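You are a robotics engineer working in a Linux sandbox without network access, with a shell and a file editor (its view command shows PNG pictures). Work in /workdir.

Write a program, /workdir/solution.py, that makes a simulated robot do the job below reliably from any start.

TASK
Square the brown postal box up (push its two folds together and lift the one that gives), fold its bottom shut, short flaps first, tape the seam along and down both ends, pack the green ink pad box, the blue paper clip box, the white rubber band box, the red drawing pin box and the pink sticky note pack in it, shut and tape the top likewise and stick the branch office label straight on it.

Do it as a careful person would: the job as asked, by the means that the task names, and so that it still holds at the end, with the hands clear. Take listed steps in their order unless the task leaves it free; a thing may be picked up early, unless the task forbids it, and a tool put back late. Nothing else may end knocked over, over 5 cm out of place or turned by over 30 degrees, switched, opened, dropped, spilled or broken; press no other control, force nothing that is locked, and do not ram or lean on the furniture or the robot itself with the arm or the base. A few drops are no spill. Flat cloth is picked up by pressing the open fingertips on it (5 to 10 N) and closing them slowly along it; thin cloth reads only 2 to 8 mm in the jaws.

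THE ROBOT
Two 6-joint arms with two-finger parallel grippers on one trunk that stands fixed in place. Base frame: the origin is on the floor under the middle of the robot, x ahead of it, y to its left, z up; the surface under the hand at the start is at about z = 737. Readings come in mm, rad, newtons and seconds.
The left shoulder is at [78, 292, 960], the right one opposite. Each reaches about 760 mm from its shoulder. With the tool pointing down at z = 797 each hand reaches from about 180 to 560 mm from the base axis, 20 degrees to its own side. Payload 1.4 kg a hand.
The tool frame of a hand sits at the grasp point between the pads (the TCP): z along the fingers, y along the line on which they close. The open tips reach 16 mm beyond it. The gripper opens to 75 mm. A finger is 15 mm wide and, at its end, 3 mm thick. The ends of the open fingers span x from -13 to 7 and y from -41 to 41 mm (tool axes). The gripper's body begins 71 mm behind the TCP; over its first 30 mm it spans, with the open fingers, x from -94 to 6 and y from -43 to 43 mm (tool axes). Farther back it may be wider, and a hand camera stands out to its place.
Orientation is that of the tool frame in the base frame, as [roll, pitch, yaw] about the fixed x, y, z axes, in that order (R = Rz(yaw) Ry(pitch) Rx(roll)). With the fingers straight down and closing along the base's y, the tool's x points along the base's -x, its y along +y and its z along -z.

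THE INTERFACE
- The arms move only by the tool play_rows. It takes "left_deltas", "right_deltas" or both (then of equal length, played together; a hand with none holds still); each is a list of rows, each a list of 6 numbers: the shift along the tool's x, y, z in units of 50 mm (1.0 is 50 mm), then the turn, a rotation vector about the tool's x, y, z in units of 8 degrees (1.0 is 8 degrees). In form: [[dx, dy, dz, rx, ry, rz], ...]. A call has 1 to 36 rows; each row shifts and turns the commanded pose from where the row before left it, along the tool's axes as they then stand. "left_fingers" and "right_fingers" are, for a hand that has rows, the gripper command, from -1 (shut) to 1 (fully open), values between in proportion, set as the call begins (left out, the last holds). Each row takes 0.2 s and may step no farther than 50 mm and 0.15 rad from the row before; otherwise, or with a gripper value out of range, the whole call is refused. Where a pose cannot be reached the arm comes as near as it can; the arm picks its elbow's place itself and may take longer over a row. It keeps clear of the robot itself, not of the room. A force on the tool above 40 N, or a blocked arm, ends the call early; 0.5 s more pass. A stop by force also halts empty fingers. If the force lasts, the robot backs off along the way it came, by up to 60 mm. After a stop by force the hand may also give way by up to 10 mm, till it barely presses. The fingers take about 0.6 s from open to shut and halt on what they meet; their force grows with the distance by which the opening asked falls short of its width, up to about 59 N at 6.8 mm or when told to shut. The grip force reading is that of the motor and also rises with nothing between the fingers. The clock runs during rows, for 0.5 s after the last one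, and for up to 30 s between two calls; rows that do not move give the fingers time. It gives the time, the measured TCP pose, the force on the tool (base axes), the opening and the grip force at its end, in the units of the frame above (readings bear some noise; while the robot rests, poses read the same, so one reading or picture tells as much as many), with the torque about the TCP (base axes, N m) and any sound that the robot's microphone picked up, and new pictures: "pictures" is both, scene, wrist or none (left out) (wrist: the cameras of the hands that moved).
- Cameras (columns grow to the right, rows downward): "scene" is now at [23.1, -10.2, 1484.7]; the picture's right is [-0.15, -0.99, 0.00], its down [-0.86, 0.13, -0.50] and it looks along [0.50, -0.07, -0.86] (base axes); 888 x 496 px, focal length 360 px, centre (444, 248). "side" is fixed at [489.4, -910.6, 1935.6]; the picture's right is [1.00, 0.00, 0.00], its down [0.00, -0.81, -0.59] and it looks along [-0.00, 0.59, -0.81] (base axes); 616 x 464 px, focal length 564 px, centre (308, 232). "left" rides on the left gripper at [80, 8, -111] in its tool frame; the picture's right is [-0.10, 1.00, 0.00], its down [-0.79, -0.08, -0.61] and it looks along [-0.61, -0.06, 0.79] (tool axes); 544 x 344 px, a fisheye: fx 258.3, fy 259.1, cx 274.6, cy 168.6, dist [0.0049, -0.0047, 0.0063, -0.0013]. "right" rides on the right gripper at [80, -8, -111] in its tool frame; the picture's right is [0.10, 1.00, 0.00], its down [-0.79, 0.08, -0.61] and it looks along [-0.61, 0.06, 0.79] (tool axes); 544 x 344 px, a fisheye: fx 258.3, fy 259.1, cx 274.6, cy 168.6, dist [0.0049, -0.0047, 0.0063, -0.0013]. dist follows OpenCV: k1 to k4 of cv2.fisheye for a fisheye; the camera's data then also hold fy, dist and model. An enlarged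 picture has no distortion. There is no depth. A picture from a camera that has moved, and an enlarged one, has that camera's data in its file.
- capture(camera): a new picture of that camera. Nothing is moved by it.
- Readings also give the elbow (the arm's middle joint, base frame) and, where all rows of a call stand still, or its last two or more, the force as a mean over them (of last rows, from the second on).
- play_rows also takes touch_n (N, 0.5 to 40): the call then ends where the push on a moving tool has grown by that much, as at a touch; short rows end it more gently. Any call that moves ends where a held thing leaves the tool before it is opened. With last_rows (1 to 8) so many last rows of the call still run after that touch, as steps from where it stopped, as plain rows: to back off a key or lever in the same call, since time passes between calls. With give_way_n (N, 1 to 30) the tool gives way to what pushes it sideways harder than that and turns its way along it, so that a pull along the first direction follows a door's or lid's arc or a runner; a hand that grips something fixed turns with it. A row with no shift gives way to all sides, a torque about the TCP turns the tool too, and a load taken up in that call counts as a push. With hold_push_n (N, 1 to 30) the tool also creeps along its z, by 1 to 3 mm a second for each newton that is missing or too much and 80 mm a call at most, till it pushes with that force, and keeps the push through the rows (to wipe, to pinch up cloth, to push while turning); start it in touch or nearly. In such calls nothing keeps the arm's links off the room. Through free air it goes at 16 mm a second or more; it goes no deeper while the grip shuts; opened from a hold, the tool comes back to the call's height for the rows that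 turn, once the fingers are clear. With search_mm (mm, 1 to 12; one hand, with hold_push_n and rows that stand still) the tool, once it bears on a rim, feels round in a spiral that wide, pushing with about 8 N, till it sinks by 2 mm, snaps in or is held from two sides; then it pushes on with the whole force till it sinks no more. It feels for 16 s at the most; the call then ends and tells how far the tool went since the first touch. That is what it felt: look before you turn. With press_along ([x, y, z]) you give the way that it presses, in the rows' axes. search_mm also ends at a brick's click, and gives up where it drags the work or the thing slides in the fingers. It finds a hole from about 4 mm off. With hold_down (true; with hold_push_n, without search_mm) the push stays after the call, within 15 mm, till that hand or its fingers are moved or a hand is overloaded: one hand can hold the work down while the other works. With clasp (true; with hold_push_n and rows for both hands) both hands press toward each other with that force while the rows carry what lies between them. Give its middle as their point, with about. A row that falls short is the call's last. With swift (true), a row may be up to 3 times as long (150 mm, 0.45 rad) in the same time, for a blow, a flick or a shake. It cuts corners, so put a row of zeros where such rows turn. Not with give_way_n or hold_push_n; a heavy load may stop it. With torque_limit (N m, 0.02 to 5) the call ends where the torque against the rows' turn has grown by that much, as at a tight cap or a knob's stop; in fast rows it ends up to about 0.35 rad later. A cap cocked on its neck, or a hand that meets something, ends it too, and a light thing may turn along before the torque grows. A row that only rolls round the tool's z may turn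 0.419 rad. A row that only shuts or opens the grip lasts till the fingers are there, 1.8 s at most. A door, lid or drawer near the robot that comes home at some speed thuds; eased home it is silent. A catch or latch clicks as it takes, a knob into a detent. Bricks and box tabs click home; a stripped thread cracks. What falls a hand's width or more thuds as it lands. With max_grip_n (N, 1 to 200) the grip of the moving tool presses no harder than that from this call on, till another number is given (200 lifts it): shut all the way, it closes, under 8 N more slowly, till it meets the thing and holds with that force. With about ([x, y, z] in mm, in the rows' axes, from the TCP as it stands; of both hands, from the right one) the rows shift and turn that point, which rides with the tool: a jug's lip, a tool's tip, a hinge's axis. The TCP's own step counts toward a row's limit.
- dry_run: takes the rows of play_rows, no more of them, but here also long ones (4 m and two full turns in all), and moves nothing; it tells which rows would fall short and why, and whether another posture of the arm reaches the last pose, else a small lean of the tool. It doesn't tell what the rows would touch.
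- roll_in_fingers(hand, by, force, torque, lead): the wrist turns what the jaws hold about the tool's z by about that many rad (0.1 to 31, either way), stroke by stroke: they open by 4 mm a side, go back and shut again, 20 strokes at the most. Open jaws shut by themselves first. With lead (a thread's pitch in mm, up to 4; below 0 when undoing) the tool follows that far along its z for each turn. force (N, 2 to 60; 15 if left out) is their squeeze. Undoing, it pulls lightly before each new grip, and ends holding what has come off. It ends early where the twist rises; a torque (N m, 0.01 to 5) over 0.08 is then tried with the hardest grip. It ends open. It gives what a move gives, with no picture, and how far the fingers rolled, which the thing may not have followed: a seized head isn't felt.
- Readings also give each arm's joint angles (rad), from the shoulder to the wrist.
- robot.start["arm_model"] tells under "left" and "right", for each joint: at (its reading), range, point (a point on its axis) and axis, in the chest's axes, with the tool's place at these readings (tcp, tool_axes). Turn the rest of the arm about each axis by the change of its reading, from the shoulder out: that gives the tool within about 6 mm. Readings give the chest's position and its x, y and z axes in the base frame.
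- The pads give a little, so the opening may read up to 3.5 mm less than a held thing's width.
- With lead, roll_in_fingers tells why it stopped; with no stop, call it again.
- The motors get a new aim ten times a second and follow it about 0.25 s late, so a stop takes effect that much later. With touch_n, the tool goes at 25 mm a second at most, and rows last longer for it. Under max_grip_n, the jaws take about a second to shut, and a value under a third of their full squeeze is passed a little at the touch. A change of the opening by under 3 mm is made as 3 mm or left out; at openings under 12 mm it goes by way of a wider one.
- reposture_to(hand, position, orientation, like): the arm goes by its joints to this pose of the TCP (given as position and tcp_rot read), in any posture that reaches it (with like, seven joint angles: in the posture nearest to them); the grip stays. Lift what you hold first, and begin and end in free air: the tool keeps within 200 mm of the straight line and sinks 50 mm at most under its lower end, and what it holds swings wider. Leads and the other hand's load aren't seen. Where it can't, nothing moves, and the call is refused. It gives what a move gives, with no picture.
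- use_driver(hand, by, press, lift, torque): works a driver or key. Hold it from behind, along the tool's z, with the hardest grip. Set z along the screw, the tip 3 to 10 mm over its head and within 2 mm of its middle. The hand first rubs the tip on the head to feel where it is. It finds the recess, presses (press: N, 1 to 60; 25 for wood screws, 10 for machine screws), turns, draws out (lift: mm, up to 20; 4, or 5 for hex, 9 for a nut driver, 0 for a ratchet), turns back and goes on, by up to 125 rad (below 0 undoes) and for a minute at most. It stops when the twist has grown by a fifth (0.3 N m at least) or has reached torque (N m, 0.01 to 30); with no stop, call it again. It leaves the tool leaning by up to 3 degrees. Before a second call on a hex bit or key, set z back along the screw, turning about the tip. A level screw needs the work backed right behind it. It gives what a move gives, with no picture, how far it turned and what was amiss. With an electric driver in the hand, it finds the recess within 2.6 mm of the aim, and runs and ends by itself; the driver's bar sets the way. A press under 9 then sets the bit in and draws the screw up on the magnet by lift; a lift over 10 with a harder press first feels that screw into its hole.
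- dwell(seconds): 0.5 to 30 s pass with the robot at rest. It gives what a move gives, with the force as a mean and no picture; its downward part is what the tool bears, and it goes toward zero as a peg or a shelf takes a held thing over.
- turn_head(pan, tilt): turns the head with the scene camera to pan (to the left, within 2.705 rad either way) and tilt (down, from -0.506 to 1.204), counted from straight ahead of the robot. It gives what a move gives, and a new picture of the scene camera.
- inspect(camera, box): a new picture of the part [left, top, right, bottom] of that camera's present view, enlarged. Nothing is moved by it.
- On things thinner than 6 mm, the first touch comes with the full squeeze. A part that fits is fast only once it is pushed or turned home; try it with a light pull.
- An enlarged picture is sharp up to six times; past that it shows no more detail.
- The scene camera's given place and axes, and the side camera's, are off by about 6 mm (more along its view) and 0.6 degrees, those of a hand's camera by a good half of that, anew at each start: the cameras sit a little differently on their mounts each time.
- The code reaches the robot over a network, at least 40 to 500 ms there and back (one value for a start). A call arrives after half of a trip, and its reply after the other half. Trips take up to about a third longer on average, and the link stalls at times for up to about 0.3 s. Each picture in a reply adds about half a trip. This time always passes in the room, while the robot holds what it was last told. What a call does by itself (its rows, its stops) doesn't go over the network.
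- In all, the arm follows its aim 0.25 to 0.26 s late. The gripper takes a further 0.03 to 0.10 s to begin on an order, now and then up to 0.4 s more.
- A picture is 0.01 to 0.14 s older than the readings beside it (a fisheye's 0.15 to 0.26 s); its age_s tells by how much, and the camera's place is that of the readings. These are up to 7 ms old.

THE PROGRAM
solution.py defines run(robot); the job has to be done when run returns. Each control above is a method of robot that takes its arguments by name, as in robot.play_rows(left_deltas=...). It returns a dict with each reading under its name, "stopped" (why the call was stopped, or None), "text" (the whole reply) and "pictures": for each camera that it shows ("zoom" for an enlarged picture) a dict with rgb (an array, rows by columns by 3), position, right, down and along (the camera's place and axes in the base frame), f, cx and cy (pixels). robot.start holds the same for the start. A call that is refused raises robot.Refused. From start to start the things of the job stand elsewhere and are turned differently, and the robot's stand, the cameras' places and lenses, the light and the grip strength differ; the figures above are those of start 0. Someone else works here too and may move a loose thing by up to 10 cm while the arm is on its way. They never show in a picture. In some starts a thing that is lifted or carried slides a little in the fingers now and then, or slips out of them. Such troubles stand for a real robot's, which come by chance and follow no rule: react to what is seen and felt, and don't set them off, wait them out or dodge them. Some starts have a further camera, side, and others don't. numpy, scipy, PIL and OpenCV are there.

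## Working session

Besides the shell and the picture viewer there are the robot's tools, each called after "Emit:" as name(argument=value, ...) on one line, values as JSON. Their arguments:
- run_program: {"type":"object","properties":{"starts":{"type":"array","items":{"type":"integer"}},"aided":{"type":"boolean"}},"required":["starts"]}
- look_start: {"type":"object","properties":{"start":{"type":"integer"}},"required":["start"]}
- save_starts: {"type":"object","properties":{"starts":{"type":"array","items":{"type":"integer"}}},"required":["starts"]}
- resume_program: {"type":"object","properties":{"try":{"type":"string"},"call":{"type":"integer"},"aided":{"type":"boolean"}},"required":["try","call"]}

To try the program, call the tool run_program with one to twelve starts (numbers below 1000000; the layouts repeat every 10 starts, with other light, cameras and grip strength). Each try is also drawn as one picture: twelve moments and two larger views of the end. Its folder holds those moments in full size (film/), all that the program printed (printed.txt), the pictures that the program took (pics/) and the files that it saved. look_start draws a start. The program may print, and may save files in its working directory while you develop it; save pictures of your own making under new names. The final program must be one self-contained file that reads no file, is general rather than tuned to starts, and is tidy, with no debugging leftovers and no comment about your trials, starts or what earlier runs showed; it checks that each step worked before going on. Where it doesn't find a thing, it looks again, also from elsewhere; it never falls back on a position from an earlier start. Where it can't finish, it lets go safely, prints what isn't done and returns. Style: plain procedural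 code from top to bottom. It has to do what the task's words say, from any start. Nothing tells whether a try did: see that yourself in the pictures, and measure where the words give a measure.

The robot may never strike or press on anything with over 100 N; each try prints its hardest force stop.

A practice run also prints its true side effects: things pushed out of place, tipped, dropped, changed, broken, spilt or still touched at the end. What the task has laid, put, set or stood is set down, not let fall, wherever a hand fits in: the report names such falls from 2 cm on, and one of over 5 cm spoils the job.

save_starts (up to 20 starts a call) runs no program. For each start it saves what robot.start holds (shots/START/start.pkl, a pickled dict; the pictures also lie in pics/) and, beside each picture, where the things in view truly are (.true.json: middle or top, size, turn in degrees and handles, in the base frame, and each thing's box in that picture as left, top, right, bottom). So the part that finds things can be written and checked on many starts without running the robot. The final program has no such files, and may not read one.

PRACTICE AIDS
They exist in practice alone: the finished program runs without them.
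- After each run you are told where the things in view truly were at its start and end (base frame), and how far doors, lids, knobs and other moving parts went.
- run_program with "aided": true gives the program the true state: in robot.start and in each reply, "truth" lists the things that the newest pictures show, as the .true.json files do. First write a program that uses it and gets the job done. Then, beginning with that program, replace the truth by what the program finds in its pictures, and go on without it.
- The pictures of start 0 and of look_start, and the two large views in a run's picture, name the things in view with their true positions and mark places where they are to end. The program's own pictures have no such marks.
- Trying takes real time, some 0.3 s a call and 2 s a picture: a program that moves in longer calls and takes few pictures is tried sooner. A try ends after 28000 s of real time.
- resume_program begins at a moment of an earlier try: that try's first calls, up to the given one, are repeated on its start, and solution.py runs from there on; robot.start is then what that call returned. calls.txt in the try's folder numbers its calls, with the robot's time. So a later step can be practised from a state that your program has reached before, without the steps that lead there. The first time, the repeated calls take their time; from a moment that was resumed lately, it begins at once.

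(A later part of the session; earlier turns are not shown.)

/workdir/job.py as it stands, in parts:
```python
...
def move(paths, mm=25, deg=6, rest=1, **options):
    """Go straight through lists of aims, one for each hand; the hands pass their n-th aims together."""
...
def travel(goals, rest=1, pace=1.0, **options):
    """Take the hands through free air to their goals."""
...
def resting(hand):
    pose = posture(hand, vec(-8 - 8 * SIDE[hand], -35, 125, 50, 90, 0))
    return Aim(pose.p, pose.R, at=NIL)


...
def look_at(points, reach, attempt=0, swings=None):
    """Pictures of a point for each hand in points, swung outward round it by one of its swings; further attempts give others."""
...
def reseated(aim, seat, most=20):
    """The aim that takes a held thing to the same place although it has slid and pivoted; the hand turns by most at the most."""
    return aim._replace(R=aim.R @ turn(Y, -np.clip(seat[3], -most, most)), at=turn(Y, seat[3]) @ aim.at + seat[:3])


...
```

```bash
cd /workdir && cat src/80_label.py && ls && cat solution.py | head -20
```

```text
# ---------------------------------------------------------------- labelling
# Aims are in the label's frame. It is taken by the end that overhangs its feeder.

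def label_grip(heading, roll, dip):
    point = vec(-43 - min(abs(heading) / 6, 7), -20 * sin(heading) ** 3, LABEL_HEIGHT + 1)
    return Aim(point, turn(Y, dip) @ pointing(heading, 0, roll), NIL, TIP - 3 * X, 30)


def dip_of(grip):
    """By how much a grip bends the label's end up."""
    return np.degrees(np.arccos(abs(grip.R[2, 1])))


def peeling(grip):
    return [shifted(grip, vec(-32, 0, 12)), grip] + [opened(shifted(grip, vec(x, 0, z)), 0) for x, z in ((0, 25), (-10, 60), (-20, 130))]


def laying(grip):
    """The label's free end comes down first; the fingers then slide off the other end."""
    slopes = np.linspace(dip_of(grip) + 14, dip_of(grip) / 3.5, 3)
    down = [opened(shifted(grip, vec(96 * (1 - cos(slope)), 0, 96 * sin(slope))), 0) for slope in slopes]
    return [over(down[0], 35), *down] + [opened(shifted(down[-1], vec(x, 0, z)), 10) for x, z in ((0, 0), (-32, 0), (-36, 25))]


def hanging_label(grip, bends=np.zeros((1, 2))):
    """The outline of the label as it hangs from the fingers, in the tool's frame, for each row of further droop and twist."""
    droop, twist = bends.T[..., None, None]
    slopes = droop * vec(0, 0, 1, 1, 1)[:, None] + vec(0, 0, 4, 10, 17)[:, None]
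    lengths = np.diff(np.r_[grip.p[0], -57, np.linspace(grip.p[0], 57, 4)])[:, None]
    spine = np.cumsum(lengths * (cos(slopes) * X - sin(slopes) * Z), 1)
    across = cos(twist) * Y + sin(twist) * Z
    outline = np.hstack([spine + (38 - grip.p[1]) * across, (spine - (38 + grip.p[1]) * across)[:, ::-1]])
    return outline @ turn(Y, -dip_of(grip)) @ grip.R + grip.at


def dabbing(place, tool, along, across):
    """Shut fingertips press on spots all over the label, from its free end on."""
    spots = [(35, 8), *itertools.product(np.linspace(49, -49, along), np.linspace(28, -28, across))]
    return [Aim(spot_on(place, vec(x, y, LABEL_HEIGHT + 1)), tool, -6 * Z, TIP + 5 * X, 0) for x, y in spots]


def label_place(box, spin=90):
    """The label goes lengthwise on the far flap."""
    return np.r_[spot_on(box.place, vec(34, 0, 95 - LABEL_HEIGHT)), box.place[3] + spin]


def plan_labelling(box):
    """The ways of laying the label and of pressing it down; the choice is the grips in taking and in laying it."""
    def picking(grip):
        plan = rate(paths_on(S.place[LABEL.name], {"right": peeling(grip)}), (LABEL.name, "box"), grip)
        return plan._replace(ease=min(plan.ease, room_beside(box_solid(box), plan.paths)))

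    def putting(grip, place):
        plan = rate(paths_on(place, {"right": laying(grip)}), ("box",), (place, grip))
        return plan._replace(ease=min(plan.ease, room_beside(box_solid(box), plan.paths) + 12))

    def plan(*style):
        grips = [label_grip(*style, dip) for dip in (24, 34, 44, 52)]
        places = [label_place(box, spin) for spin in (90, -90)]
        pick, put = easiest(map(picking, grips)), easiest(itertools.starmap(putting, itertools.product(grips, places)))
        if min(pick.ease, put.ease) < -4:
            return Plan(min(pick.ease, put.ease), {})
        dabs = (dabbing(put.choice[0], pointing(*pose), 2, 2) for pose in by_preference((-60, -30, -90, 0, -120, 30), (55, 42, 30)))
        dab = easiest(rate({"left": aims, "right": put.paths["right"][3:4] + [resting("right")] * 4}, ("box",)) for aims in dabs)
        S.style = style, dip_of(pick.choice), dip_of(put.choice[1]), put.choice[0][3] - box.place[3]  # DEV
        return Plan(min(pick.ease, put.ease, dab.ease), {**dab.paths, **put.paths}, (pick.choice, put.choice[1]))
    # Coming from the side, the fingers' broad backs have to face away from the feeder.
    styles = itertools.product(sorted(range(-77, 78, 7), key=abs), (90, -90))
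    return easiest(plan(heading, roll) for heading, roll in styles if heading * roll < 45 * 90)


def take_label():
    look_at_box()
    bring_box(azimuth(S.home) + 15, plan_labelling, enough=0)
    _, S.labelling, (first_grip, grip) = feasible(plan_labelling(S.box))
    print("   style", S.style)  # DEV
    reach_for(LABEL, "right", first_grip, peeling(first_grip)[0].p - first_grip.p + 45 * Z)
    way = [aim_on(S.place[LABEL.name], aim) for aim in peeling(first_grip)]
    move({"right": way[:2]}, mm=10)
    settle("right")
    S.arm["right"].load = Load(LABEL, grip, 0, NIL, np.c_[hanging_label(grip)[0, 2:-2], [15] * 6])
    for squeeze in (6, 200):  # slowly at first, lest a fingertip strike the feeder's edge
        fingers("right", 0, rows=7, max_grip_n=squeeze)
    move({"right": way[2:]}, mm=8)


def whiteness(views, points):
    """How much these points look like the label's paper, in the view that shows them best."""
    papers = [cv2.dilate(np.float32(likeness(view, WHITE) * ~arm_mask(view)), np.ones((7, 7))) for view in views]
    return max(sample(paper, project(view, points[None])).mean() for view, paper in zip(views, papers))


def lay_label():
    arm = S.arm["right"]
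    if not arm.load:
        try:
            look_for(LABEL, "right")
        except Failed:  # after a mishap it may already lie on the box
            return check_label()
        take_label()
    grip, way, pressing = arm.load.grip, S.labelling["right"], S.labelling["left"][0]
    travel({"right": way[0], "left": resting("left")}, pace=0.7)
    tool, outline = feel("right", NIL), hanging_label(grip)[0]
    blank = tool.p + (0.8 * outline[2:-2] + 0.2 * outline.mean(0)) @ tool.R.T
    views = [close_up("scene", blank.mean(0), 130)]
    try:
        views += look_at({"left": blank.mean(0)}, 265)
    except Failed:  # where the left hand has no room, the scene camera's picture has to do
        travel({"left": resting("left")})
    print("   label white %.2f" % whiteness(views, blank), end="")  # DEV
    seat = seat_in_jaws(views, lambda bends: rim(hanging_label(grip, bends)), vec(9, 6, 9, 20, 12, 12), 0.25)
    trace("label")  # DEV
    if whiteness(views, blank) < 0.3:
        arm.load = None
        raise Failed("the label is not in the fingers")
    way = [reseated(aim, seat * (1, 0, 1, 1)) for aim in way]
    move({"right": way[:4]}, mm=7)
    arm.load = None
    with contextlib.suppress(Failed):  # the free end sticks by now, pressed or not
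        travel({"left": over(pressing, 50)}, rest=0)
        move({"left": [over(pressing, 0), pressing]}, mm=10)
    move({"right": way[4:5]}, rest=2)
    move({"right": way[5:]}, mm=7)
    move({"left": [over(S.arm["left"].aim, rise) for rise in (0, 40)]})


def check_label():
    """See that the label lies straight on the box; returns its place."""
    for attempt in range(3):
        centre = spot_on(label_place(S.box), LABEL_HEIGHT * Z)
        views = look_at({hand: centre for hand in HANDS}, 300, attempt) + [close_up("scene", centre, 220)]
        place = find(LABEL, views, label_place(S.box)[:3], 70) if fit_box(views, RIGID) else None
        trace("labelled")  # DEV
        if place is not None and abs(wrap(place[3] - S.box.place[3], 90)) < 10:
            return place
    raise Failed("the label is not seen to lie straight on the box")


def press_label():
    place = check_label()
    dabs = (dabbing(place, pointing(*pose), 7, 4) for pose in by_preference((-30, -60, 0, -90), (65, 55, 42, 30)))
    first, *spots = feasible(easiest(rate({"left": aims}, ("box",)) for aims in dabs)).paths["left"]
    travel({"left": over(first, 50), "right": resting("right")})
    strokes = [aim for spot in spots for aim in (over(spot, 7), over(spot, 0), spot, spot, over(spot, 7))]
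    move({"left": strokes + [over(spots[-1], 50)]}, mm=20)
    check_label()
__pycache__
build.py
dev.py
ed
ends.py
exp.py
final.py
final_solution.py
flip.py
full.py
i.sh
inject.py
job.py
l.sh
last.sh
lib.py
lint.py
lu.py
mock.py
mocks.sh
mont.py
off.py
old
outs.sh
pics
runs
s.sh
shots
solution.py
src
start0
stress.py
sub.py
t.py
t1.py
t2.py
v
vf.py
which.py
wrapper.py
x.sh
import sys,os; sys.path.insert(0,'/workdir'); sys.dont_write_bytecode=True
os.environ.setdefault('OMP_NUM_THREADS','1')
import dev
def run(robot): dev.run(robot)
```

```bash
cd /workdir && cat src/90_main.py && cat mocks.sh && cat ed && cat i.sh
```

```text
# ---------------------------------------------------------------- the job

PLATFORM, MAST = (-36, 0, 412, 860, 0, 870), (-10, 0, 90, 90, 0, 1500)


def begin(robot):
    S.robot, S.reply, S.scene_error = robot, robot.start, NO_ERROR
    S.arm = {hand: SimpleNamespace(error=USUAL_ERROR, load=None, gap=gap(hand), heading=np.zeros(6),
                                   sent=Aim(*read_pose(hand), at=NIL)) for hand in HANDS}
    for hand in HANDS:
        take_over(hand)
    S.view = {camera: view_of(robot.start["pictures"][camera], camera) for camera in HANDS + ("scene",)}
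    S.table = 825  # until the table has been seen, keep well above it and short of its far half
    S.solids = {"robot": solids_of([PLATFORM, MAST], np.zeros(4)),
                "card": solids_of([(750, 0, 400, 900, 0, 1020)], np.zeros(4))}
    S.place, S.stances, S.box_seen, S.heard, S.strip_laid = {}, [], None, "", False
    S.random, S.squeeze = np.random.default_rng(0), 18


def take_off(hand):
    """Draw a hand back and up till it is clear of everything."""
    arm, now = S.arm[hand], shifted(feel(hand, NIL), NIL)
    if arm.load and arm.load.thing is not LABEL and gap(hand) < 10:
        S.place[arm.load.thing.name] = np.r_[now.p[:2], S.table, 0]
        arm.load = None
    way = [opened(now, 0 if arm.load else min(75, gap(hand) + 12))]
    while len(way) < 14 and clearance({hand: cover(hand, joints_for(hand, way[-1:])[0])})[0] < 15:
        steps = [shifted(way[-1], 15 * unit(Z - back * now.R[:, 2])) for back in sorted((0, 0.7, 2), reverse=len(way) < 3)]
        way.append(easiest((rate({hand: [step]}, S.solids.keys() - {"robot"}, step) for step in steps), enough=2).choice)
    move({hand: way[:1] + list(itertools.takewhile(lambda aim: joints_for(hand, [aim])[1][0] > 0, way[1:]))}, mm=12)


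def let_go(kept=LABEL):
    """After a mishap, take the hands off the box, and put back what they still hold unless it is to be kept."""
    for hand in HANDS:
        for _ in range(2):
            with contextlib.suppress(Strayed):
                take_off(hand)
                break
    for hand in HANDS:
        if S.arm[hand].load and S.arm[hand].load.thing is not kept:
            put_back(hand)


def withdraw():
    let_go(kept=None)
    travel({hand: resting(hand) for hand in HANDS})


def stand_up():
    look_at_box(slack(S.box))
    if S.box.lying:
        carry(place_for(azimuth(S.home), () if S.box.lower_flaps else FOLDING, 90).choice, 90)
    if S.box.lying:
        raise Failed("the box still lies on its side")


def turn_for_taping():
    bring_box(azimuth(S.home) + 55, plan_taping)


def overturn():
    look_at_box()
    if not S.box.lower_flaps:
        bring_box(azimuth(S.home) + 20, lambda box: plan_overturning(box, box.place))
        carry(place_for(S.box.place[3], (), 180).choice, 180)
    stand_up()
    if not S.box.lower_flaps:
        raise Failed("the box still stands bottom up")


def set_for_packing():
    S.packing = packing_order()
    bring_box(azimuth(S.home), plan_all_packing)


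def shutting(end):
    return [(f"creasing the right {end} flap", crease_short_flap, "right", "left"),
            (f"creasing the left {end} flap", crease_short_flap, "left", "right"),
            (f"folding the near {end} flap", fold_near_flap),
            (f"folding the far {end} flap", fold_far_flap),
            (f"turning the box for taping its {end}", turn_for_taping),
            (f"taping the {end}", tape_seam)]


STEPS = [("looking round", survey),
         ("squaring the box up", square_up),
         ("standing it bottom up", stand_up),
         *shutting("bottom"),
         ("turning the box over", overturn),
         ("setting it for packing", set_for_packing),
         *[(f"packing thing {index + 1} of {len(GOODS)}", pack_next) for index in range(len(GOODS))],
         *shutting("top"),
         ("putting the tape gun back", put_gun_home),
         ("laying the label on", lay_label),
         ("pressing the label down", press_label)]
ATTEMPTS = 9


def recover(name, mishap):
    """Tell of a mishap and get the hands clear."""
    print(f"Trouble with {name}: {mishap}.")
    troubled()  # DEV
    for _ in range(3):
        try:
            return let_go()
        except (Failed, S.robot.Refused) as further:
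            print(f"Trouble with letting go: {further}.")


def carried_out(name, step, *arguments):
    """Try a step until it has worked. Tells whether it did."""
    for S.setbacks in range(ATTEMPTS):
        try:
            step(*arguments)
            return True
        except (Failed, S.robot.Refused) as mishap:
            recover(name, mishap)
    return False


def run(robot):
    begin(robot)
    undone, stuck = [], False
    for name, step, *arguments in STEPS:
        if stuck or not carried_out(name, step, *arguments):
            undone.append(name)
            stuck = stuck or step is not put_gun_home
    carried_out("taking the hands away", withdraw)
    print("Not done: " + "; ".join(undone) + "." if undone else "The parcel is packed, taped and labelled.")
#!/bin/bash
cd /workdir; echo ${@:-0 1 2 3 4 5 6 7 8 9} | tr ' ' '\n' | OMP_NUM_THREADS=1 OPENBLAS_NUM_THREADS=1 xargs -P2 -I{} sh -c 'python3 mock.py $V {} > /tmp/mock_{}.txt 2>&1'
for n in ${@:-0 1 2 3 4 5 6 7 8 9}; do grep -v ' pack .*} $' /tmp/mock_$n.txt | grep -v '^    \|^  File' | grep -v "s {'lself': -2} $" | awk '!/pack_next/||!s[$NF]++' | grep -v ' square_up\|  sim '; done
#!/bin/bash
# ed: python edit script on stdin, then build and lint
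cd /workdir; (echo "from sub import *"; cat) > /tmp/e.py; PYTHONPATH=/workdir python3 /tmp/e.py && python3 build.py && python3 lint.py
#!/bin/bash
# i.sh n : compact troubles of the last n runs
for d in $(ls -d /workdir/runs/*/ | sort -V | tail -${1:-1}); do echo "#### $(basename $d)"
awk '/== [0-9]+ /{s=$0;sub(/.*== /,"",s);split(s,a," ");st=a[1]"@"a[4]} /Trouble/{m=$0;sub(/.*Trouble with [^:]*: /,"",m);sub(/\(the readings.*/,"",m);sub(/INJECTED row/,"INJ",m);m=substr(m,1,70); if($0~/letting go/)print st,"LETGO",m} /^[0-9]+   in /{w=$0;sub(/ +in /," ",w);gsub(/ (move|play)/,"",w);print st,w,"->",m} /GAVE|Error|== end/{s=$0;sub(/.*== end/,"end",s);print s}' $d/out.txt; done
```

```bash
cd /workdir && ./ed <<'EOF'
sub('80','''    try:
        views += look_at({"left": blank.mean(0)}, 265)
    except Failed:  # where the left hand has no room, the scene camera's picture has to do
        travel({"left": resting("left")})
''','''    with contextlib.suppress(Failed):  # where the left hand has no room, the scene camera's picture has to do
        views += look_at({"left": blank.mean(0)}, 265)
''')
sub('80','''    way = [reseated(aim, seat * (1, 0, 1, 1)) for aim in way]
    move({"right": way[:4]}, mm=7)
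''','''    way = [reseated(aim, seat * (1, 0, 1, 1)) for aim in way]
    travel({"left": resting("left")})
    move({"right": way[:4]}, mm=7)
''')
EOF
grep -h "style" runs/1[2-3]*_start*/out.txt | head -80 | awk '{$1="";print}' | sort | uniq -c | sort -k1nr | head -50; for d in runs/1[1-3]*_start*; do s=$(grep -h "style" $d/out.txt 2>/dev/null| awk '{$1="";print}' | sed 's/np.float64//g' | cut -c1-40 | tr '\n' '|'); n=$(grep -c "label is not in the fingers" $d/out.txt 2>/dev/null); [ -n "$s" ] && echo "$(basename $d) miss=$n $s"; done
```

```text
      4  ((-70, 90), np.float64(52.00000000000001), np.float64(34.000000000000014), np.float64(90.0))
      4  ((21, -90), np.float64(23.999999999999975), np.float64(23.999999999999975), np.float64(-90.0))
      4  ((42, 90), np.float64(33.999999999999986), np.float64(23.999999999999957), np.float64(-90.0))
      3  ((-56, 90), np.float64(51.99999999999999), np.float64(51.99999999999999), np.float64(90.0))
      1  ((-28, 90), np.float64(51.999999999999986), np.float64(23.999999999999975), np.float64(90.0))
      1  ((-35, 90), np.float64(23.999999999999975), np.float64(23.999999999999975), np.float64(90.0))
      1  ((-35, 90), np.float64(51.99999999999999), np.float64(43.999999999999986), np.float64(90.0))
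      1  ((-35, 90), np.float64(51.99999999999999), np.float64(51.99999999999999), np.float64(90.0))
      1  ((-42, 90), np.float64(34.00000000000001), np.float64(23.999999999999975), np.float64(90.0))
      1  ((-42, 90), np.float64(34.00000000000001), np.float64(51.99999999999999), np.float64(89.99999999999999))
      1  ((-42, 90), np.float64(34.00000000000001), np.float64(51.99999999999999), np.float64(90.0))
      1  ((-49, 90), np.float64(34.00000000000001), np.float64(34.00000000000001), np.float64(90.0))
      1  ((-49, 90), np.float64(51.99999999999999), np.float64(23.999999999999975), np.float64(90.0))
      1  ((-49, 90), np.float64(51.99999999999999), np.float64(34.00000000000001), np.float64(90.0))
      1  ((-49, 90), np.float64(51.99999999999999), np.float64(43.999999999999986), np.float64(90.0))
      1  ((-49, 90), np.float64(51.99999999999999), np.float64(51.99999999999999), np.float64(90.0))
      1  ((-56, 90), np.float64(51.99999999999999), np.float64(34.00000000000001), np.float64(89.99999999999999))
      1  ((-56, 90), np.float64(51.99999999999999), np.float64(34.00000000000001), np.float64(90.00000000000001))
      1  ((-56, 90), np.float64(51.99999999999999), np.float64(43.999999999999986), np.float64(90.0))
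      1  ((-56, 90), np.float64(51.99999999999999), np.float64(51.99999999999999), np.float64(89.99999999999999))
      1  ((-56, 90), np.float64(51.99999999999999), np.float64(51.99999999999999), np.float64(90.00000000000001))
      1  ((-63, 90), np.float64(23.99999999999999), np.float64(34.000000000000014), np.float64(90.0))
      1  ((-63, 90), np.float64(23.99999999999999), np.float64(52.0), np.float64(90.0))
      1  ((-7, 90), np.float64(43.999999999999986), np.float64(23.999999999999975), np.float64(90.0))
      1  ((-7, 90), np.float64(51.999999999999986), np.float64(23.999999999999975), np.float64(90.0))
      1  ((-70, 90), np.float64(44.00000000000001), np.float64(34.000000000000014), np.float64(89.99999999999999))
      1  ((21, -90), np.float64(51.999999999999986), np.float64(23.999999999999975), np.float64(-90.0))
110_start121 miss=0  ((-70, 90), (52.00000000000001), (52.00|
110_start122 miss=0  ((-35, 90), (23.999999999999975), (23.9|
110_start123 miss=0  ((42, 90), (33.999999999999986), (23.99| ((42, 90), (33.999999999999986), (23.99| ((-28, -90), (51.99999999999998), (33.9| ((-28, -90), (51.99999999999998), (33.9|
110_start127 miss=0  ((-49, 90), (51.99999999999999), (23.99|
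110_start128 miss=0  ((-70, 90), (52.00000000000001), (34.00|
110_start129 miss=0  ((-42, 90), (34.00000000000001), (43.99|
114_start126 miss=0  ((-35, 90), (34.00000000000001), (23.99|
115_start124 miss=0  ((21, -90), (23.999999999999975), (23.9|
115_start130 miss=1  ((-49, 90), (51.99999999999999), (34.00| ((-49, 90), (51.99999999999999), (34.00|
115_start131 miss=0  ((-70, 90), (52.00000000000001), (34.00|
115_start132 miss=0  ((-56, 90), (34.00000000000001), (34.00|
115_start133 miss=1  ((35, -90), (51.99999999999999), (23.99| ((35, -90), (51.99999999999999), (23.99|
115_start135 miss=0  ((-56, 90), (51.99999999999999), (34.00|
115_start136 miss=0  ((-35, 90), (34.00000000000001), (23.99|
115_start137 miss=0  ((-49, 90), (51.99999999999999), (23.99|
115_start139 miss=0  ((-56, 90), (51.99999999999999), (43.99|
122_start146 miss=0  ((-56, 90), (51.99999999999999), (34.00|
122_start149 miss=0  ((-49, 90), (34.00000000000001), (34.00|
122_start150 miss=0  ((-28, 90), (51.999999999999986), (23.9|
122_start151 miss=0  ((-63, 90), (23.99999999999999), (52.0)|
122_start153 miss=1  ((42, 90), (33.999999999999986), (23.99| ((42, 90), (33.999999999999986), (23.99|
122_start154 miss=0  ((21, -90), (23.999999999999975), (23.9|
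122_start155 miss=0  ((-56, 90), (51.99999999999999), (43.99|
122_start157 miss=0  ((-49, 90), (51.99999999999999), (23.99|
123_start158 miss=0  ((-70, 90), (52.00000000000001), (34.00|
123_start160 miss=0  ((-49, 90), (51.99999999999999), (34.00|
123_start161 miss=0  ((-70, 90), (52.00000000000001), (34.00|
123_start164 miss=0  ((21, -90), (23.999999999999975), (23.9|
123_start167 miss=0  ((-7, 90), (51.999999999999986), (23.99|
123_start168 miss=0  ((-70, 90), (52.00000000000001), (34.00|
126_start159 miss=0  ((-42, 90), (34.00000000000001), (51.99|
126_start162 miss=0  ((-56, 90), (51.99999999999999), (34.00|
126_start163 miss=0  ((42, 90), (33.999999999999986), (23.99|
126_start169 miss=0  ((-56, 90), (51.99999999999999), (51.99| ((-56, 90), (51.99999999999999), (51.99|
126_start171 miss=0  ((-70, 90), (44.00000000000001), (34.00|
128_start156 miss=0  ((-49, 90), (51.99999999999999), (43.99|
128_start159 miss=0  ((-35, 90), (23.999999999999975), (23.9|
128_start166 miss=0  ((-49, 90), (51.99999999999999), (51.99|
128_start170 miss=0  ((-35, 90), (51.99999999999999), (43.99|
128_start172 miss=0  ((-56, 90), (51.99999999999999), (51.99|
128_start174 miss=0  ((21, -90), (23.999999999999975), (23.9|
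128_start175 miss=0  ((-56, 90), (51.99999999999999), (51.99| ((-56, 90), (51.99999999999999), (51.99|
130_start176 miss=0  ((-42, 90), (34.00000000000001), (51.99|
130_start177 miss=0  ((-7, 90), (43.999999999999986), (23.99|
130_start178 miss=0  ((-70, 90), (52.00000000000001), (34.00|
130_start179 miss=0  ((-42, 90), (34.00000000000001), (23.99|
130_start180 miss=0  ((-35, 90), (51.99999999999999), (51.99|
130_start181 miss=0  ((-63, 90), (23.99999999999999), (34.00|
130_start183 miss=1  ((42, 90), (33.999999999999986), (23.99| ((21, -90), (51.999999999999986), (23.9|
130_start184 miss=0  ((21, -90), (23.999999999999975), (23.9|
```

```bash
cd /workdir && grep -n "== 23\|== 24" runs/130_start183/out.txt; awk '/== 23/,/== 24/' runs/130_start183/out.txt | cut -c1-220 | head -70; ls runs/130_start183/*.png | tail -12
```

```text
158:== 23 lay_label call 448 t 1166.6
188:== 24 press_label call 506 t 1306.3
== 23 lay_label call 448 t 1166.6
   find branc [ 407.4 -365.4  744.3  -10. ] m 0.75 q 0.49
   box [478  71  69  90  90  90  90  90] moved [0 0 0] q 0.30  453    true [-1.8  1.9  1.5] yaw+0.4 w=89 bb=90 lb=89 bt=90 ft=90 lt=90 rt=90
   style ((42, 90), np.float64(33.999999999999986), np.float64(23.999999999999957), np.float64(-90.0))
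   find branc [ 407.6 -365.1  742.4  -10. ] m 0.75 q 0.52
   stays [-3.2 -2.1  1.4 -0.4] q 0.51
460 STOPPED stopped in row 4 (right hand): the held thing left the tool; the commanded pose is now the measured one
Trouble with laying the label on: stopped in row 4 (right hand): the held thing left the tool; the commanded pose is now the measured one.
461   in lay_label take_label fingers play
462 trouble [-1.7  2.   1.4] yaw+0.4 w=89 lb=89 bt=90 ft=90 lt=90 | roller -200 -216 -142 lean 79 tilt 0 gap 0.0
   label white 0.00   seat [ -7.6   4.8   6.4   5.5 -10.8  -4.6] q 0.06
468 label [-1.8  2.   1.5] yaw+0.4 w=89 fb=90 lb=89 bt=90 ft=90 lt=90 rt=90 | 
Trouble with laying the label on: the label is not in the fingers.
468   in lay_label
469 trouble [-1.8  2.   1.5] yaw+0.4 w=89 fb=90 lb=89 bt=90 ft=90 lt=90 rt=90 | 
   find branc [ 420.5 -366.3  741.7   -8.2] m 0.82 q 0.55
   box [478  71  69  90  90  90  90  90] moved [0 0 0] q 0.32  475    true [-2.   2.   1.5] yaw+0.3 w=89 bb=90 lb=89 bt=90 ft=90 lt=90 rt=90
   style ((21, -90), np.float64(51.999999999999986), np.float64(23.999999999999975), np.float64(-90.0))
   find branc [ 420.7 -366.5  742.6   -8.4] m 0.82 q 0.58
   stays [-2.8 -1.3  0.9 -0.3] q 0.53
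   label white 0.98   seat [0.1 1.3 6.6 0.6 1.3 0.4] q 0.52
489 label [-2.   2.   1.4] yaw+0.3 w=89 bb=90 fb=90 lb=89 bt=90 ft=90 lt=90 rt=90 | 
490 TEXT ['right hand out of reach, approached as far as the arm can: row 1 (row 1: the arm would meet the other arm; short by 16.0 mm and 0.017 rad)']
Trouble with laying the label on: an arm did not follow its aim.
490   in lay_label move play
491 trouble [-2.   2.   1.4] yaw+0.3 w=89 bb=90 fb=90 lb=89 bt=90 ft=90 lt=90 rt=90 | 
492 TEXT ['left hand out of reach, approached as far as the arm can: row 1 (row 1: the arm would meet the other arm; short by 6.0 mm and 0.035 rad)']
494 TEXT ['left hand out of reach, approached as far as the arm can: row 1 (row 1: the arm would meet the other arm; short by 6.0 mm and 0.017 rad)']
   label white 0.99   seat [1.7 1.3 7.5 0.9 1.9 0.5] q 0.51
500 label [-2.   2.   1.5] yaw+0.3 w=89 fb=90 lb=89 bt=90 ft=90 lt=90 rt=90 | 
== 24 press_label call 506 t 1306.3
runs/130_start183/410_held.png
runs/130_start183/414_half.png
runs/130_start183/421_taped.png
runs/130_start183/462_trouble.png
runs/130_start183/468_label.png
runs/130_start183/469_trouble.png
runs/130_start183/489_label.png
runs/130_start183/491_trouble.png
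runs/130_start183/500_label.png
runs/130_start183/509_labelled.png
runs/130_start183/519_labelled.png
runs/130_start183/film.png
```

```bash
cd /workdir && awk '/== 23/,/== 24/' runs/122_start153/out.txt | cut -c1-220 | head -24;  awk '/== 23/,/== 24/' runs/115_start133/out.txt | cut -c1-220 | head -24; awk '/== 23/,/== 24/' runs/115_start130/out.txt | cut -c1-220 | head -24; sed -n '455,463p' runs/130_start183/calls.txt | cut -c1-300
```

```text
== 23 lay_label call 475 t 1325.0
   find branc [ 409.5 -367.4  732.8  -10.1] m 0.74 q 0.39
   box [485  72  65  90  90  90  90  90] moved [0 0 0] q 0.31  480    true [-1.3  3.7  0.9] yaw+0.2 w=89 bb=90 lb=89 bt=90 ft=90 lt=90 rt=90
   style ((42, 90), np.float64(33.999999999999986), np.float64(23.999999999999957), np.float64(-90.0))
   find branc [ 409.5 -366.8  729.8  -10.1] m 0.76 q 0.48
   stays [-2.8 -0.6 -0.2 -0.2] q 0.50
488 STOPPED stopped in row 4 (right hand): the held thing left the tool; the commanded pose is now the measured one
Trouble with laying the label on: stopped in row 4 (right hand): the held thing left the tool; the commanded pose is now the measured one.
489   in lay_label take_label fingers play
490 trouble [-1.5  3.6  1.1] yaw+0.2 w=89 lb=89 bt=90 ft=90 lt=90 | roller -193 -235 -141 lean 79 tilt 0 gap 0.0
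   label white 0.03   seat [-1.6 -3.7  8.5  7.1 -4.2 -2. ] q 0.07
496 label [-1.3  3.7  0.9] yaw+0.2 w=89 bb=90 fb=90 lb=89 bt=90 ft=90 lt=90 rt=90 | 
Trouble with laying the label on: the label is not in the fingers.
496   in lay_label
497 trouble [-1.3  3.7  0.9] yaw+0.2 w=89 bb=90 fb=90 lb=89 bt=90 ft=90 lt=90 rt=90 | 
498 TEXT ['left hand out of reach, approached as far as the arm can: row 1 (row 1: the arm would meet the other arm; short by 8.0 mm and 0.017 rad)']
Trouble with letting go: an arm did not follow its aim.
500 TEXT ['left hand out of reach, approached as far as the arm can: row 1 (row 1: the arm would meet the other arm; short by 7.0 mm and 0.017 rad)']
Trouble with letting go: an arm did not follow its aim.
502 TEXT ['left hand out of reach, approached as far as the arm can: row 1 (row 1: the arm would meet the other arm; short by 8.0 mm and 0.017 rad)']
Trouble with letting go: an arm did not follow its aim.
   find branc [ 417.5 -366.3  728.    -8.7] m 0.79 q 0.55
   box [486  72  65  90  90  90  90  90] moved [0 0 0] q 0.29  507    true [-1.2  3.8  0.9] yaw+0.3 w=89 bb=90 lb=89 bt=90 ft=90 lt=90 rt=90
   style ((42, 90), np.float64(33.999999999999986), np.float64(23.999999999999957), np.float64(-90.0))
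== 23 lay_label call 524 t 1523.3
   find branc [ 408.4 -365.7  731.8  -10.3] m 0.82 q 0.56
   box [502  44  60  90  90  90  90  90] moved [ 0 -1  0] q 0.30  529    true [-2.1  3.7  1.5] yaw+0.3 w=89 bb=90 lb=89 bt=90 ft=90 lt=90 rt=90
   style ((35, -90), np.float64(51.99999999999999), np.float64(23.999999999999975), np.float64(-90.0))
   find branc [ 408.3 -365.6  731.4  -10.2] m 0.84 q 0.56
   stays [-3.  -1.8  1.8 -0. ] q 0.52
   label white 0.00   seat [ -8.2   4.   -2.5  -1.  -10.7  -6.8] q 0.06
541 label [-2.2  3.6  1.5] yaw+0.3 w=89 fb=90 lb=89 bt=90 ft=90 lt=90 rt=90 | 
Trouble with laying the label on: the label is not in the fingers.
541   in lay_label
542 trouble [-2.2  3.6  1.5] yaw+0.3 w=89 fb=90 lb=89 bt=90 ft=90 lt=90 rt=90 | 
   find branc [ 419.7 -367.1  730.7   -8.8] m 0.84 q 0.57
   box [502  44  60  90  90  90  90  90] moved [0 0 0] q 0.31  548    true [-1.9  3.9  1.5] yaw+0.2 w=89 bb=90 lb=89 bt=90 ft=90 lt=90 rt=90
   style ((35, -90), np.float64(51.99999999999999), np.float64(23.999999999999975), np.float64(-90.0))
   find branc [ 419.8 -367.2  731.    -8.8] m 0.84 q 0.58
   stays [-2.4 -1.3  1.7 -0.6] q 0.54
561 TEXT ['left hand out of reach, approached as far as the arm can: row 5 (row 5: the arm would meet the other arm; short by 18.0 mm and 0.087 rad)']
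562 TEXT ['left hand out of reach, approached as far as the arm can: row 1 (row 1: the arm would meet the other arm; short by 40.0 mm and 0.105 rad)']
564 TEXT ['left hand out of reach, approached as far as the arm can: row 1 (row 1: the arm would meet the other arm; short by 18.0 mm and 0.087 rad)']
   label white 0.98   seat [ 0.2  0.2  4.3 -0.2  1.   0.5] q 0.56
566 label [-2.   3.9  1.5] yaw+0.2 w=89 fb=90 lb=89 bt=90 ft=90 lt=90 rt=90 | 
567 TEXT ['right hand out of reach, approached as far as the arm can: row 1 (row 1: the arm would meet the other arm; short by 11.0 mm and 0.0 rad)']
Trouble with laying the label on: an arm did not follow its aim.
568   in lay_label move play
== 23 lay_label call 457 t 1156.8
   find branc [ 365.6 -500.7  742.6   15.3] m 0.80 q 0.59
   box [444 -58  48  90  90  90  90  90] moved [1 1 0] q 0.31  462    true [-4.9  1.3  0.8] yaw-0.3 w=90 lb=89 bt=90 ft=90 lt=90 rt=90
   ease 5
   ease 5
   style ((-49, 90), np.float64(51.99999999999999), np.float64(34.00000000000001), np.float64(90.0))
   find branc [ 365.1 -500.2  742.    15.3] m 0.80 q 0.59
   stays [-2.8  1.7 -0.2 -0.7] q 0.48
470 STOPPED stopped in row 6 (right hand): the held thing left the tool; the commanded pose is now the measured one
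Trouble with laying the label on: stopped in row 6 (right hand): the held thing left the tool; the commanded pose is now the measured one.
471   in lay_label take_label move play
472 trouble [-4.7  1.3  0.8] yaw-0.2 w=90 bt=90 ft=90 lt=90 | roller -164 -249 -141 lean 79 tilt 0 gap 0.7
   label white 0.00   seat [-8.   1.9  8.8  9.5 -5.7 11.8] q 0.08
478 label [-4.9  1.4  0.8] yaw-0.3 w=90 fb=90 bt=90 ft=90 lt=90 rt=90 | 
Trouble with laying the label on: the label is not in the fingers.
478   in lay_label
479 trouble [-4.9  1.4  0.8] yaw-0.3 w=90 fb=90 bt=90 ft=90 lt=90 rt=90 | 
   find branc [ 359.1 -503.   741.9   15.2] m 0.80 q 0.60
   box [444 -58  48  90  90  90  90  90] moved [0 0 0] q 0.32  485    true [-4.7  1.2  0.8] yaw-0.2 w=90 lb=89 bt=90 ft=90 lt=90 rt=90
   ease 5
   ease 5
   style ((-49, 90), np.float64(51.99999999999999), np.float64(34.00000000000001), np.float64(90.0))
   find branc [ 359.  -502.8  741.8   15.2] m 0.80 q 0.59
   stays [-2.4  1.8 -0.2  0. ] q 0.49
455 1182.8 s inspect
456 1188.2 s play_rows
457 1191.1 s play_rows
458 1192.2 s play_rows
459 1193.3 s play_rows
460 1195.9 s play_rows
461 1196.7 s reposture_to
462 1196.9 s inspect
463 1198.2 s play_rows
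```

View /workdir/runs/130_start183/462_trouble.png

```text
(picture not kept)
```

```bash
cd /workdir && cat dev.py && cat full.py flip.py && grep -n "LABEL" src/00_basics.py src/45_survey.py src/55_things.py | head -20
```

```text
"""dev harness: runs job.STEPS with truth logging, state pickles (auto resume) and hooks from exp.py"""
import sys,os,glob,pickle,contextlib,traceback,shutil,time,copy
import job
from job import *
from PIL import Image
np.set_printoptions(precision=1,suppress=True,linewidth=220)
D=SimpleNamespace(n=0,T={},k=0,heard=[],t=0)
class Proxy:
    def __init__(s,r): s.r=r;s.start=r.start;s.Refused=r.Refused
    def __getattr__(s,name):
        def f(**k):
            r=getattr(s.r,name)(**k);D.n+=1;note(r)
            if r.get('stopped'): print(D.n,'STOPPED',r['stopped'])
            odd=[l for l in r['text'].split('\n') if 'reach' in l or 'short' in l or 'clear' in l]
            if odd: print(D.n,'TEXT',odd)
            if r.get('heard'): D.heard.append((D.n,r['heard']))
            return r
        return f
def note(r):
    if 'time_s' in r: D.t=r['time_s'];D.m=D.n
    for t in r.get('truth',[]) or []: D.T[t['name'].replace('brown postal box ','')]=dict(t,n=D.n)
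def save(i):
    pickle.dump((vars(D),{k:v for k,v in vars(S).items() if k!='robot' and (k!='views' or i==1)},i),open(f'state_{i:02d}_{D.n}_t{D.t}.pkl','wb'))
def main(robot):
    import exp
    P=Proxy(robot);first=0;t=robot.start.get('time_s',1)
    if t>0:
        fs=[f for f in glob.glob('/workdir/runs/*/state_*_t*.pkl') if abs(float(f.split('_t')[-1][:-4])-t)<.06]
        fs=glob.glob('/workdir/runs/'+exp.STATE) if hasattr(exp,'STATE') else fs
        for f in sorted(fs,key=os.path.getmtime)[::-1]:
            d,s,first=pickle.load(open(f,'rb'))
            if 'left_position' not in robot.start or norm(vec(*s['reply']['left_position'])-robot.start['left_position'])<3: break
        vars(D).update(d);D.n=getattr(D,'m',D.n-1);S.box_seen=None;S.heard='';S.gun_taken=True;S.squeeze=18;S.strip_laid=False;S.setbacks=0;S.stances=[];S.random=np.random.default_rng(0);S.gun_rest=s["place"].get(GUN.name);vars(S).update(s);S.robot=P;D.k=0;print('resumed',f)
    else: note(robot.start);D.first=robot.start['pictures'];job.begin(P)
    steps=exp.setup(list(job.STEPS))
    for i,(name,fn,*a) in enumerate(steps):
        if i<first: continue
        if i>first: save(i)
        print(f'== {i} {fn.__name__} call {getattr(D,"m",D.n)} t {D.t}')
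        if not job.carried_out(name,fn,*a): return print('GAVE UP')
    save(len(steps));print('== end call',D.m,'t',D.t)
def run(robot):
    shutil.copy('/workdir/exp.py','exp.txt');shutil.copy('/workdir/job.py','job.txt')
    with open('out.txt','w',buffering=1) as f, contextlib.redirect_stdout(f):
        try: main(robot)
        except SystemError: print('ENOUGH Error')
        except Exception: print(D.n,D.t,''.join(traceback.format_exc().splitlines(True)[7:])[-400:])
        if D.heard: print('heard',*[f"{n}:{str(h).replace(', ','').replace('rip','r')}" for n,h in D.heard][-20:])
PARTS={'brown postal box':('centre',(0,0,-76.7)),'back wall':('centre',(0,0,76.7)),'right wall':('centre',(111.7,0,0)),'left wall':('centre',(-111.7,0,0))}
for _e,_s in (('bottom',-1),('top',1)):
    PARTS.update({f'front {_e} flap':('pivot',(0,45.5*_s,-76.7)),f'back {_e} flap':('pivot',(0,45.5*_s,76.7)),f'right {_e} flap':('pivot',(111.7,41.5*_s,0)),f'left {_e} flap':('pivot',(-111.7,41.5*_s,0))})
def boxpose(age=2):
    k=[n for n in PARTS if n in D.T and D.T[n]['n']>=D.n-age and PARTS[n][0] in D.T[n]]
    if len(k)<3: return None
    th=shear();a=np.array([PARTS[n][1] for n in k],float);b=np.array([D.T[n][PARTS[n][0]] for n in k])
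    h=np.clip(a[:,2]+75,0,150);e=a[:,0]-np.clip(a[:,0],-110,110);a[:,0]+=h*cos(th)+e*(sin(th)-1);a[:,2]+=h*(sin(th)-1)-e*cos(th)
    R=Rotation.align_vectors(b-b.mean(0),a-a.mean(0))[0].as_matrix()
    return b.mean(0)-R@a.mean(0),R
def shear():
    c=[(D.T[n]['n'],180-D.T[n]['now'] if n=='back wall' else D.T[n]['now']) for n in('back wall','left wall','right wall') if n in D.T];return max(c)[1] if c else 90
def boxline(age=2):
    o=''.join(' '+''.join(w[0] for w in n.split()[:2])+'=%d'%D.T[n]['now'] for n in sorted(D.T,key=lambda n:n.split()[::-1]) if 'flap' in n and D.T[n]['n']>=D.n-age and abs(D.T[n]['now'])>2.5);b=boxpose(age)
    if not b: return '?'+o
    d=(b[0]-S.box.place[:3]-middle(S.box)*Z)@turn(Z,S.box.place[3]);tilt=np.degrees(np.arccos(min(1,abs(b[1][2]).max())))
    return '%s yaw%+.1f'%(d,wrap(azimuth(b[1][:,0])+90-S.box.place[3],180))+(' TILT%.0f'%tilt if tilt>1.5 else '')+' w=%d'%shear()+o
def snap(name,point=None,radius=170,cam=None):
    pics=D.first;cam=cam or('side' if 'side' in pics else 'scene');point=S.box.place[:3]+(middle(S.box)+25)*Z if point is None else point
    if cam=='side' and cam not in S.view: S.view[cam]=view_of(pics[cam],cam)
    v=job.close_up(cam,point,radius);Image.fromarray(v.rgb).save(f'{D.n:03d}_{name.replace(" ","_")}.png');return v
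def goods():
    b=boxpose(9)
    if b: print('  goods',*[f"{g.name[:2]}{((D.T[g.name]['centre']-b[0])@turn(Z,S.box.place[3])+vec(0,0,47.3)).round().astype(int)}" for g in GOODS if norm(D.T[g.name]['centre']-b[0])<130])
def trace(name):
    if not D.trace or not hasattr(S,'box'): return
    snap(name);print(D.n,name,boxline(0),'|',*[f'{h[0]}{(feel(h).p-S.arm[h].aim.p).round().astype(int)}F{feel(h).force.round().astype(int)}' for h in HANDS if norm(S.arm[h].aim.force)>0],roller() if S.arm['right'].load else '')
def troubled():
    D.k+=1;print(D.n,'  in',*[f.name for f in traceback.extract_tb(sys.exc_info()[2])[1:]]);trace('trouble')
    if D.k>getattr(D,'patience',3): raise SystemError('enough')
job.troubled=troubled;job.trace=trace;D.trace=True
_fit_box=job.fit_box
def fit_box(views,*a):
    before=copy.deepcopy(S.box);r=_fit_box(views,*a)
    if hasattr(S,'robot'):
        print(D.n,'   true',boxline());pickle.dump((views,a,before,S.table,copy.deepcopy(D.T),D.n),open(f'fit_{D.n:03d}.pkl','wb'))
    return r
job.fit_box=fit_box
job.Slot.__new__.__defaults__=(0,)
def roller():
    g=D.T.get('red tape gun');b=boxpose(0)
    if not g or g['n']<D.n or not b: return ''
    ax=b[1][:,2]*np.sign(b[1][:,2]@level(S.box.place[3]));R=turn(Z,azimuth(ax));c=(g['centre']-b[0])@R;h=(g['handles'][0]-b[0])@R
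    lean=atan2((h-c)[1],(h-c)[2])-10.7;G=axes(-X,-cos(lean)*Z-sin(lean)*Y);r=c+G@vec(141.5,-50.5,0)-47.3*Z
    return 'roller %.0f %.0f %.0f lean %.0f tilt %d gap %.1f'%(c[0]+(c-h)[0]*1.5,r[1],r[2],lean,g['tilt'],gap('right'))
from dev import *
def setup(steps):
    D.patience=18;f=steps[16]
    def crease_top(): goods();f[1](*f[2:])
    steps[16]=(f[0],crease_top)
    return steps
from dev import *
STATE='128_start173/state_21*'
def setup(steps):
    D.patience=6;S.reply=S.robot.start
    for h in HANDS: start_afresh(h);S.arm[h].gap=gap(h)
    S.place[GUN.name]=np.r_[feel('right',NIL).p[:2],S.table,0];del S.solids[GUN.name];print(S.place[GUN.name])
    def look():
        S.looks=[]
        for a in range(3):
            p=vec(600,-400,S.table);S.looks.append(look_at({'right':p+40*Z},290,a)+[close_up('scene',p,240)])
        snap('gun',p,200);print(D.T['red tape gun'])
    return steps[:21]+[('look',look)]
src/55_things.py:45:LABEL_HEIGHT, FEEDER = 75, (26, 0, 118, 120, 0, 76)
src/55_things.py:47:LABEL_FACES = block(0, 0, 114, 76, LABEL_HEIGHT, LABEL_HEIGHT)
src/55_things.py:48:LABEL = Thing("branch office label", WHITE, LABEL_FACES, LABEL_FACES, [FEEDER, STICKY_END])
src/55_things.py:187:    if thing is LABEL:  # which end overhangs is told by how it lay before
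src/55_things.py:188:        before = S.place.get(LABEL.name, np.zeros(4))[3]
src/55_things.py:278:    for thing in (GREEN_BOX, BLUE_BOX, PINK_PACK, RED_BOX, WHITE_BOX, GUN, LABEL):
src/55_things.py:285:    S.table = np.median([S.place[good.name][2] - BOARD_HEIGHT for good in GOODS] + 2 * [S.place[GUN.name][2], S.place[LABEL.name][2]])
src/55_things.py:309:    feet += [spot_on(S.place[thing.name], np.vstack(thing.faces)) for thing in GOODS + (GUN, LABEL)]
```

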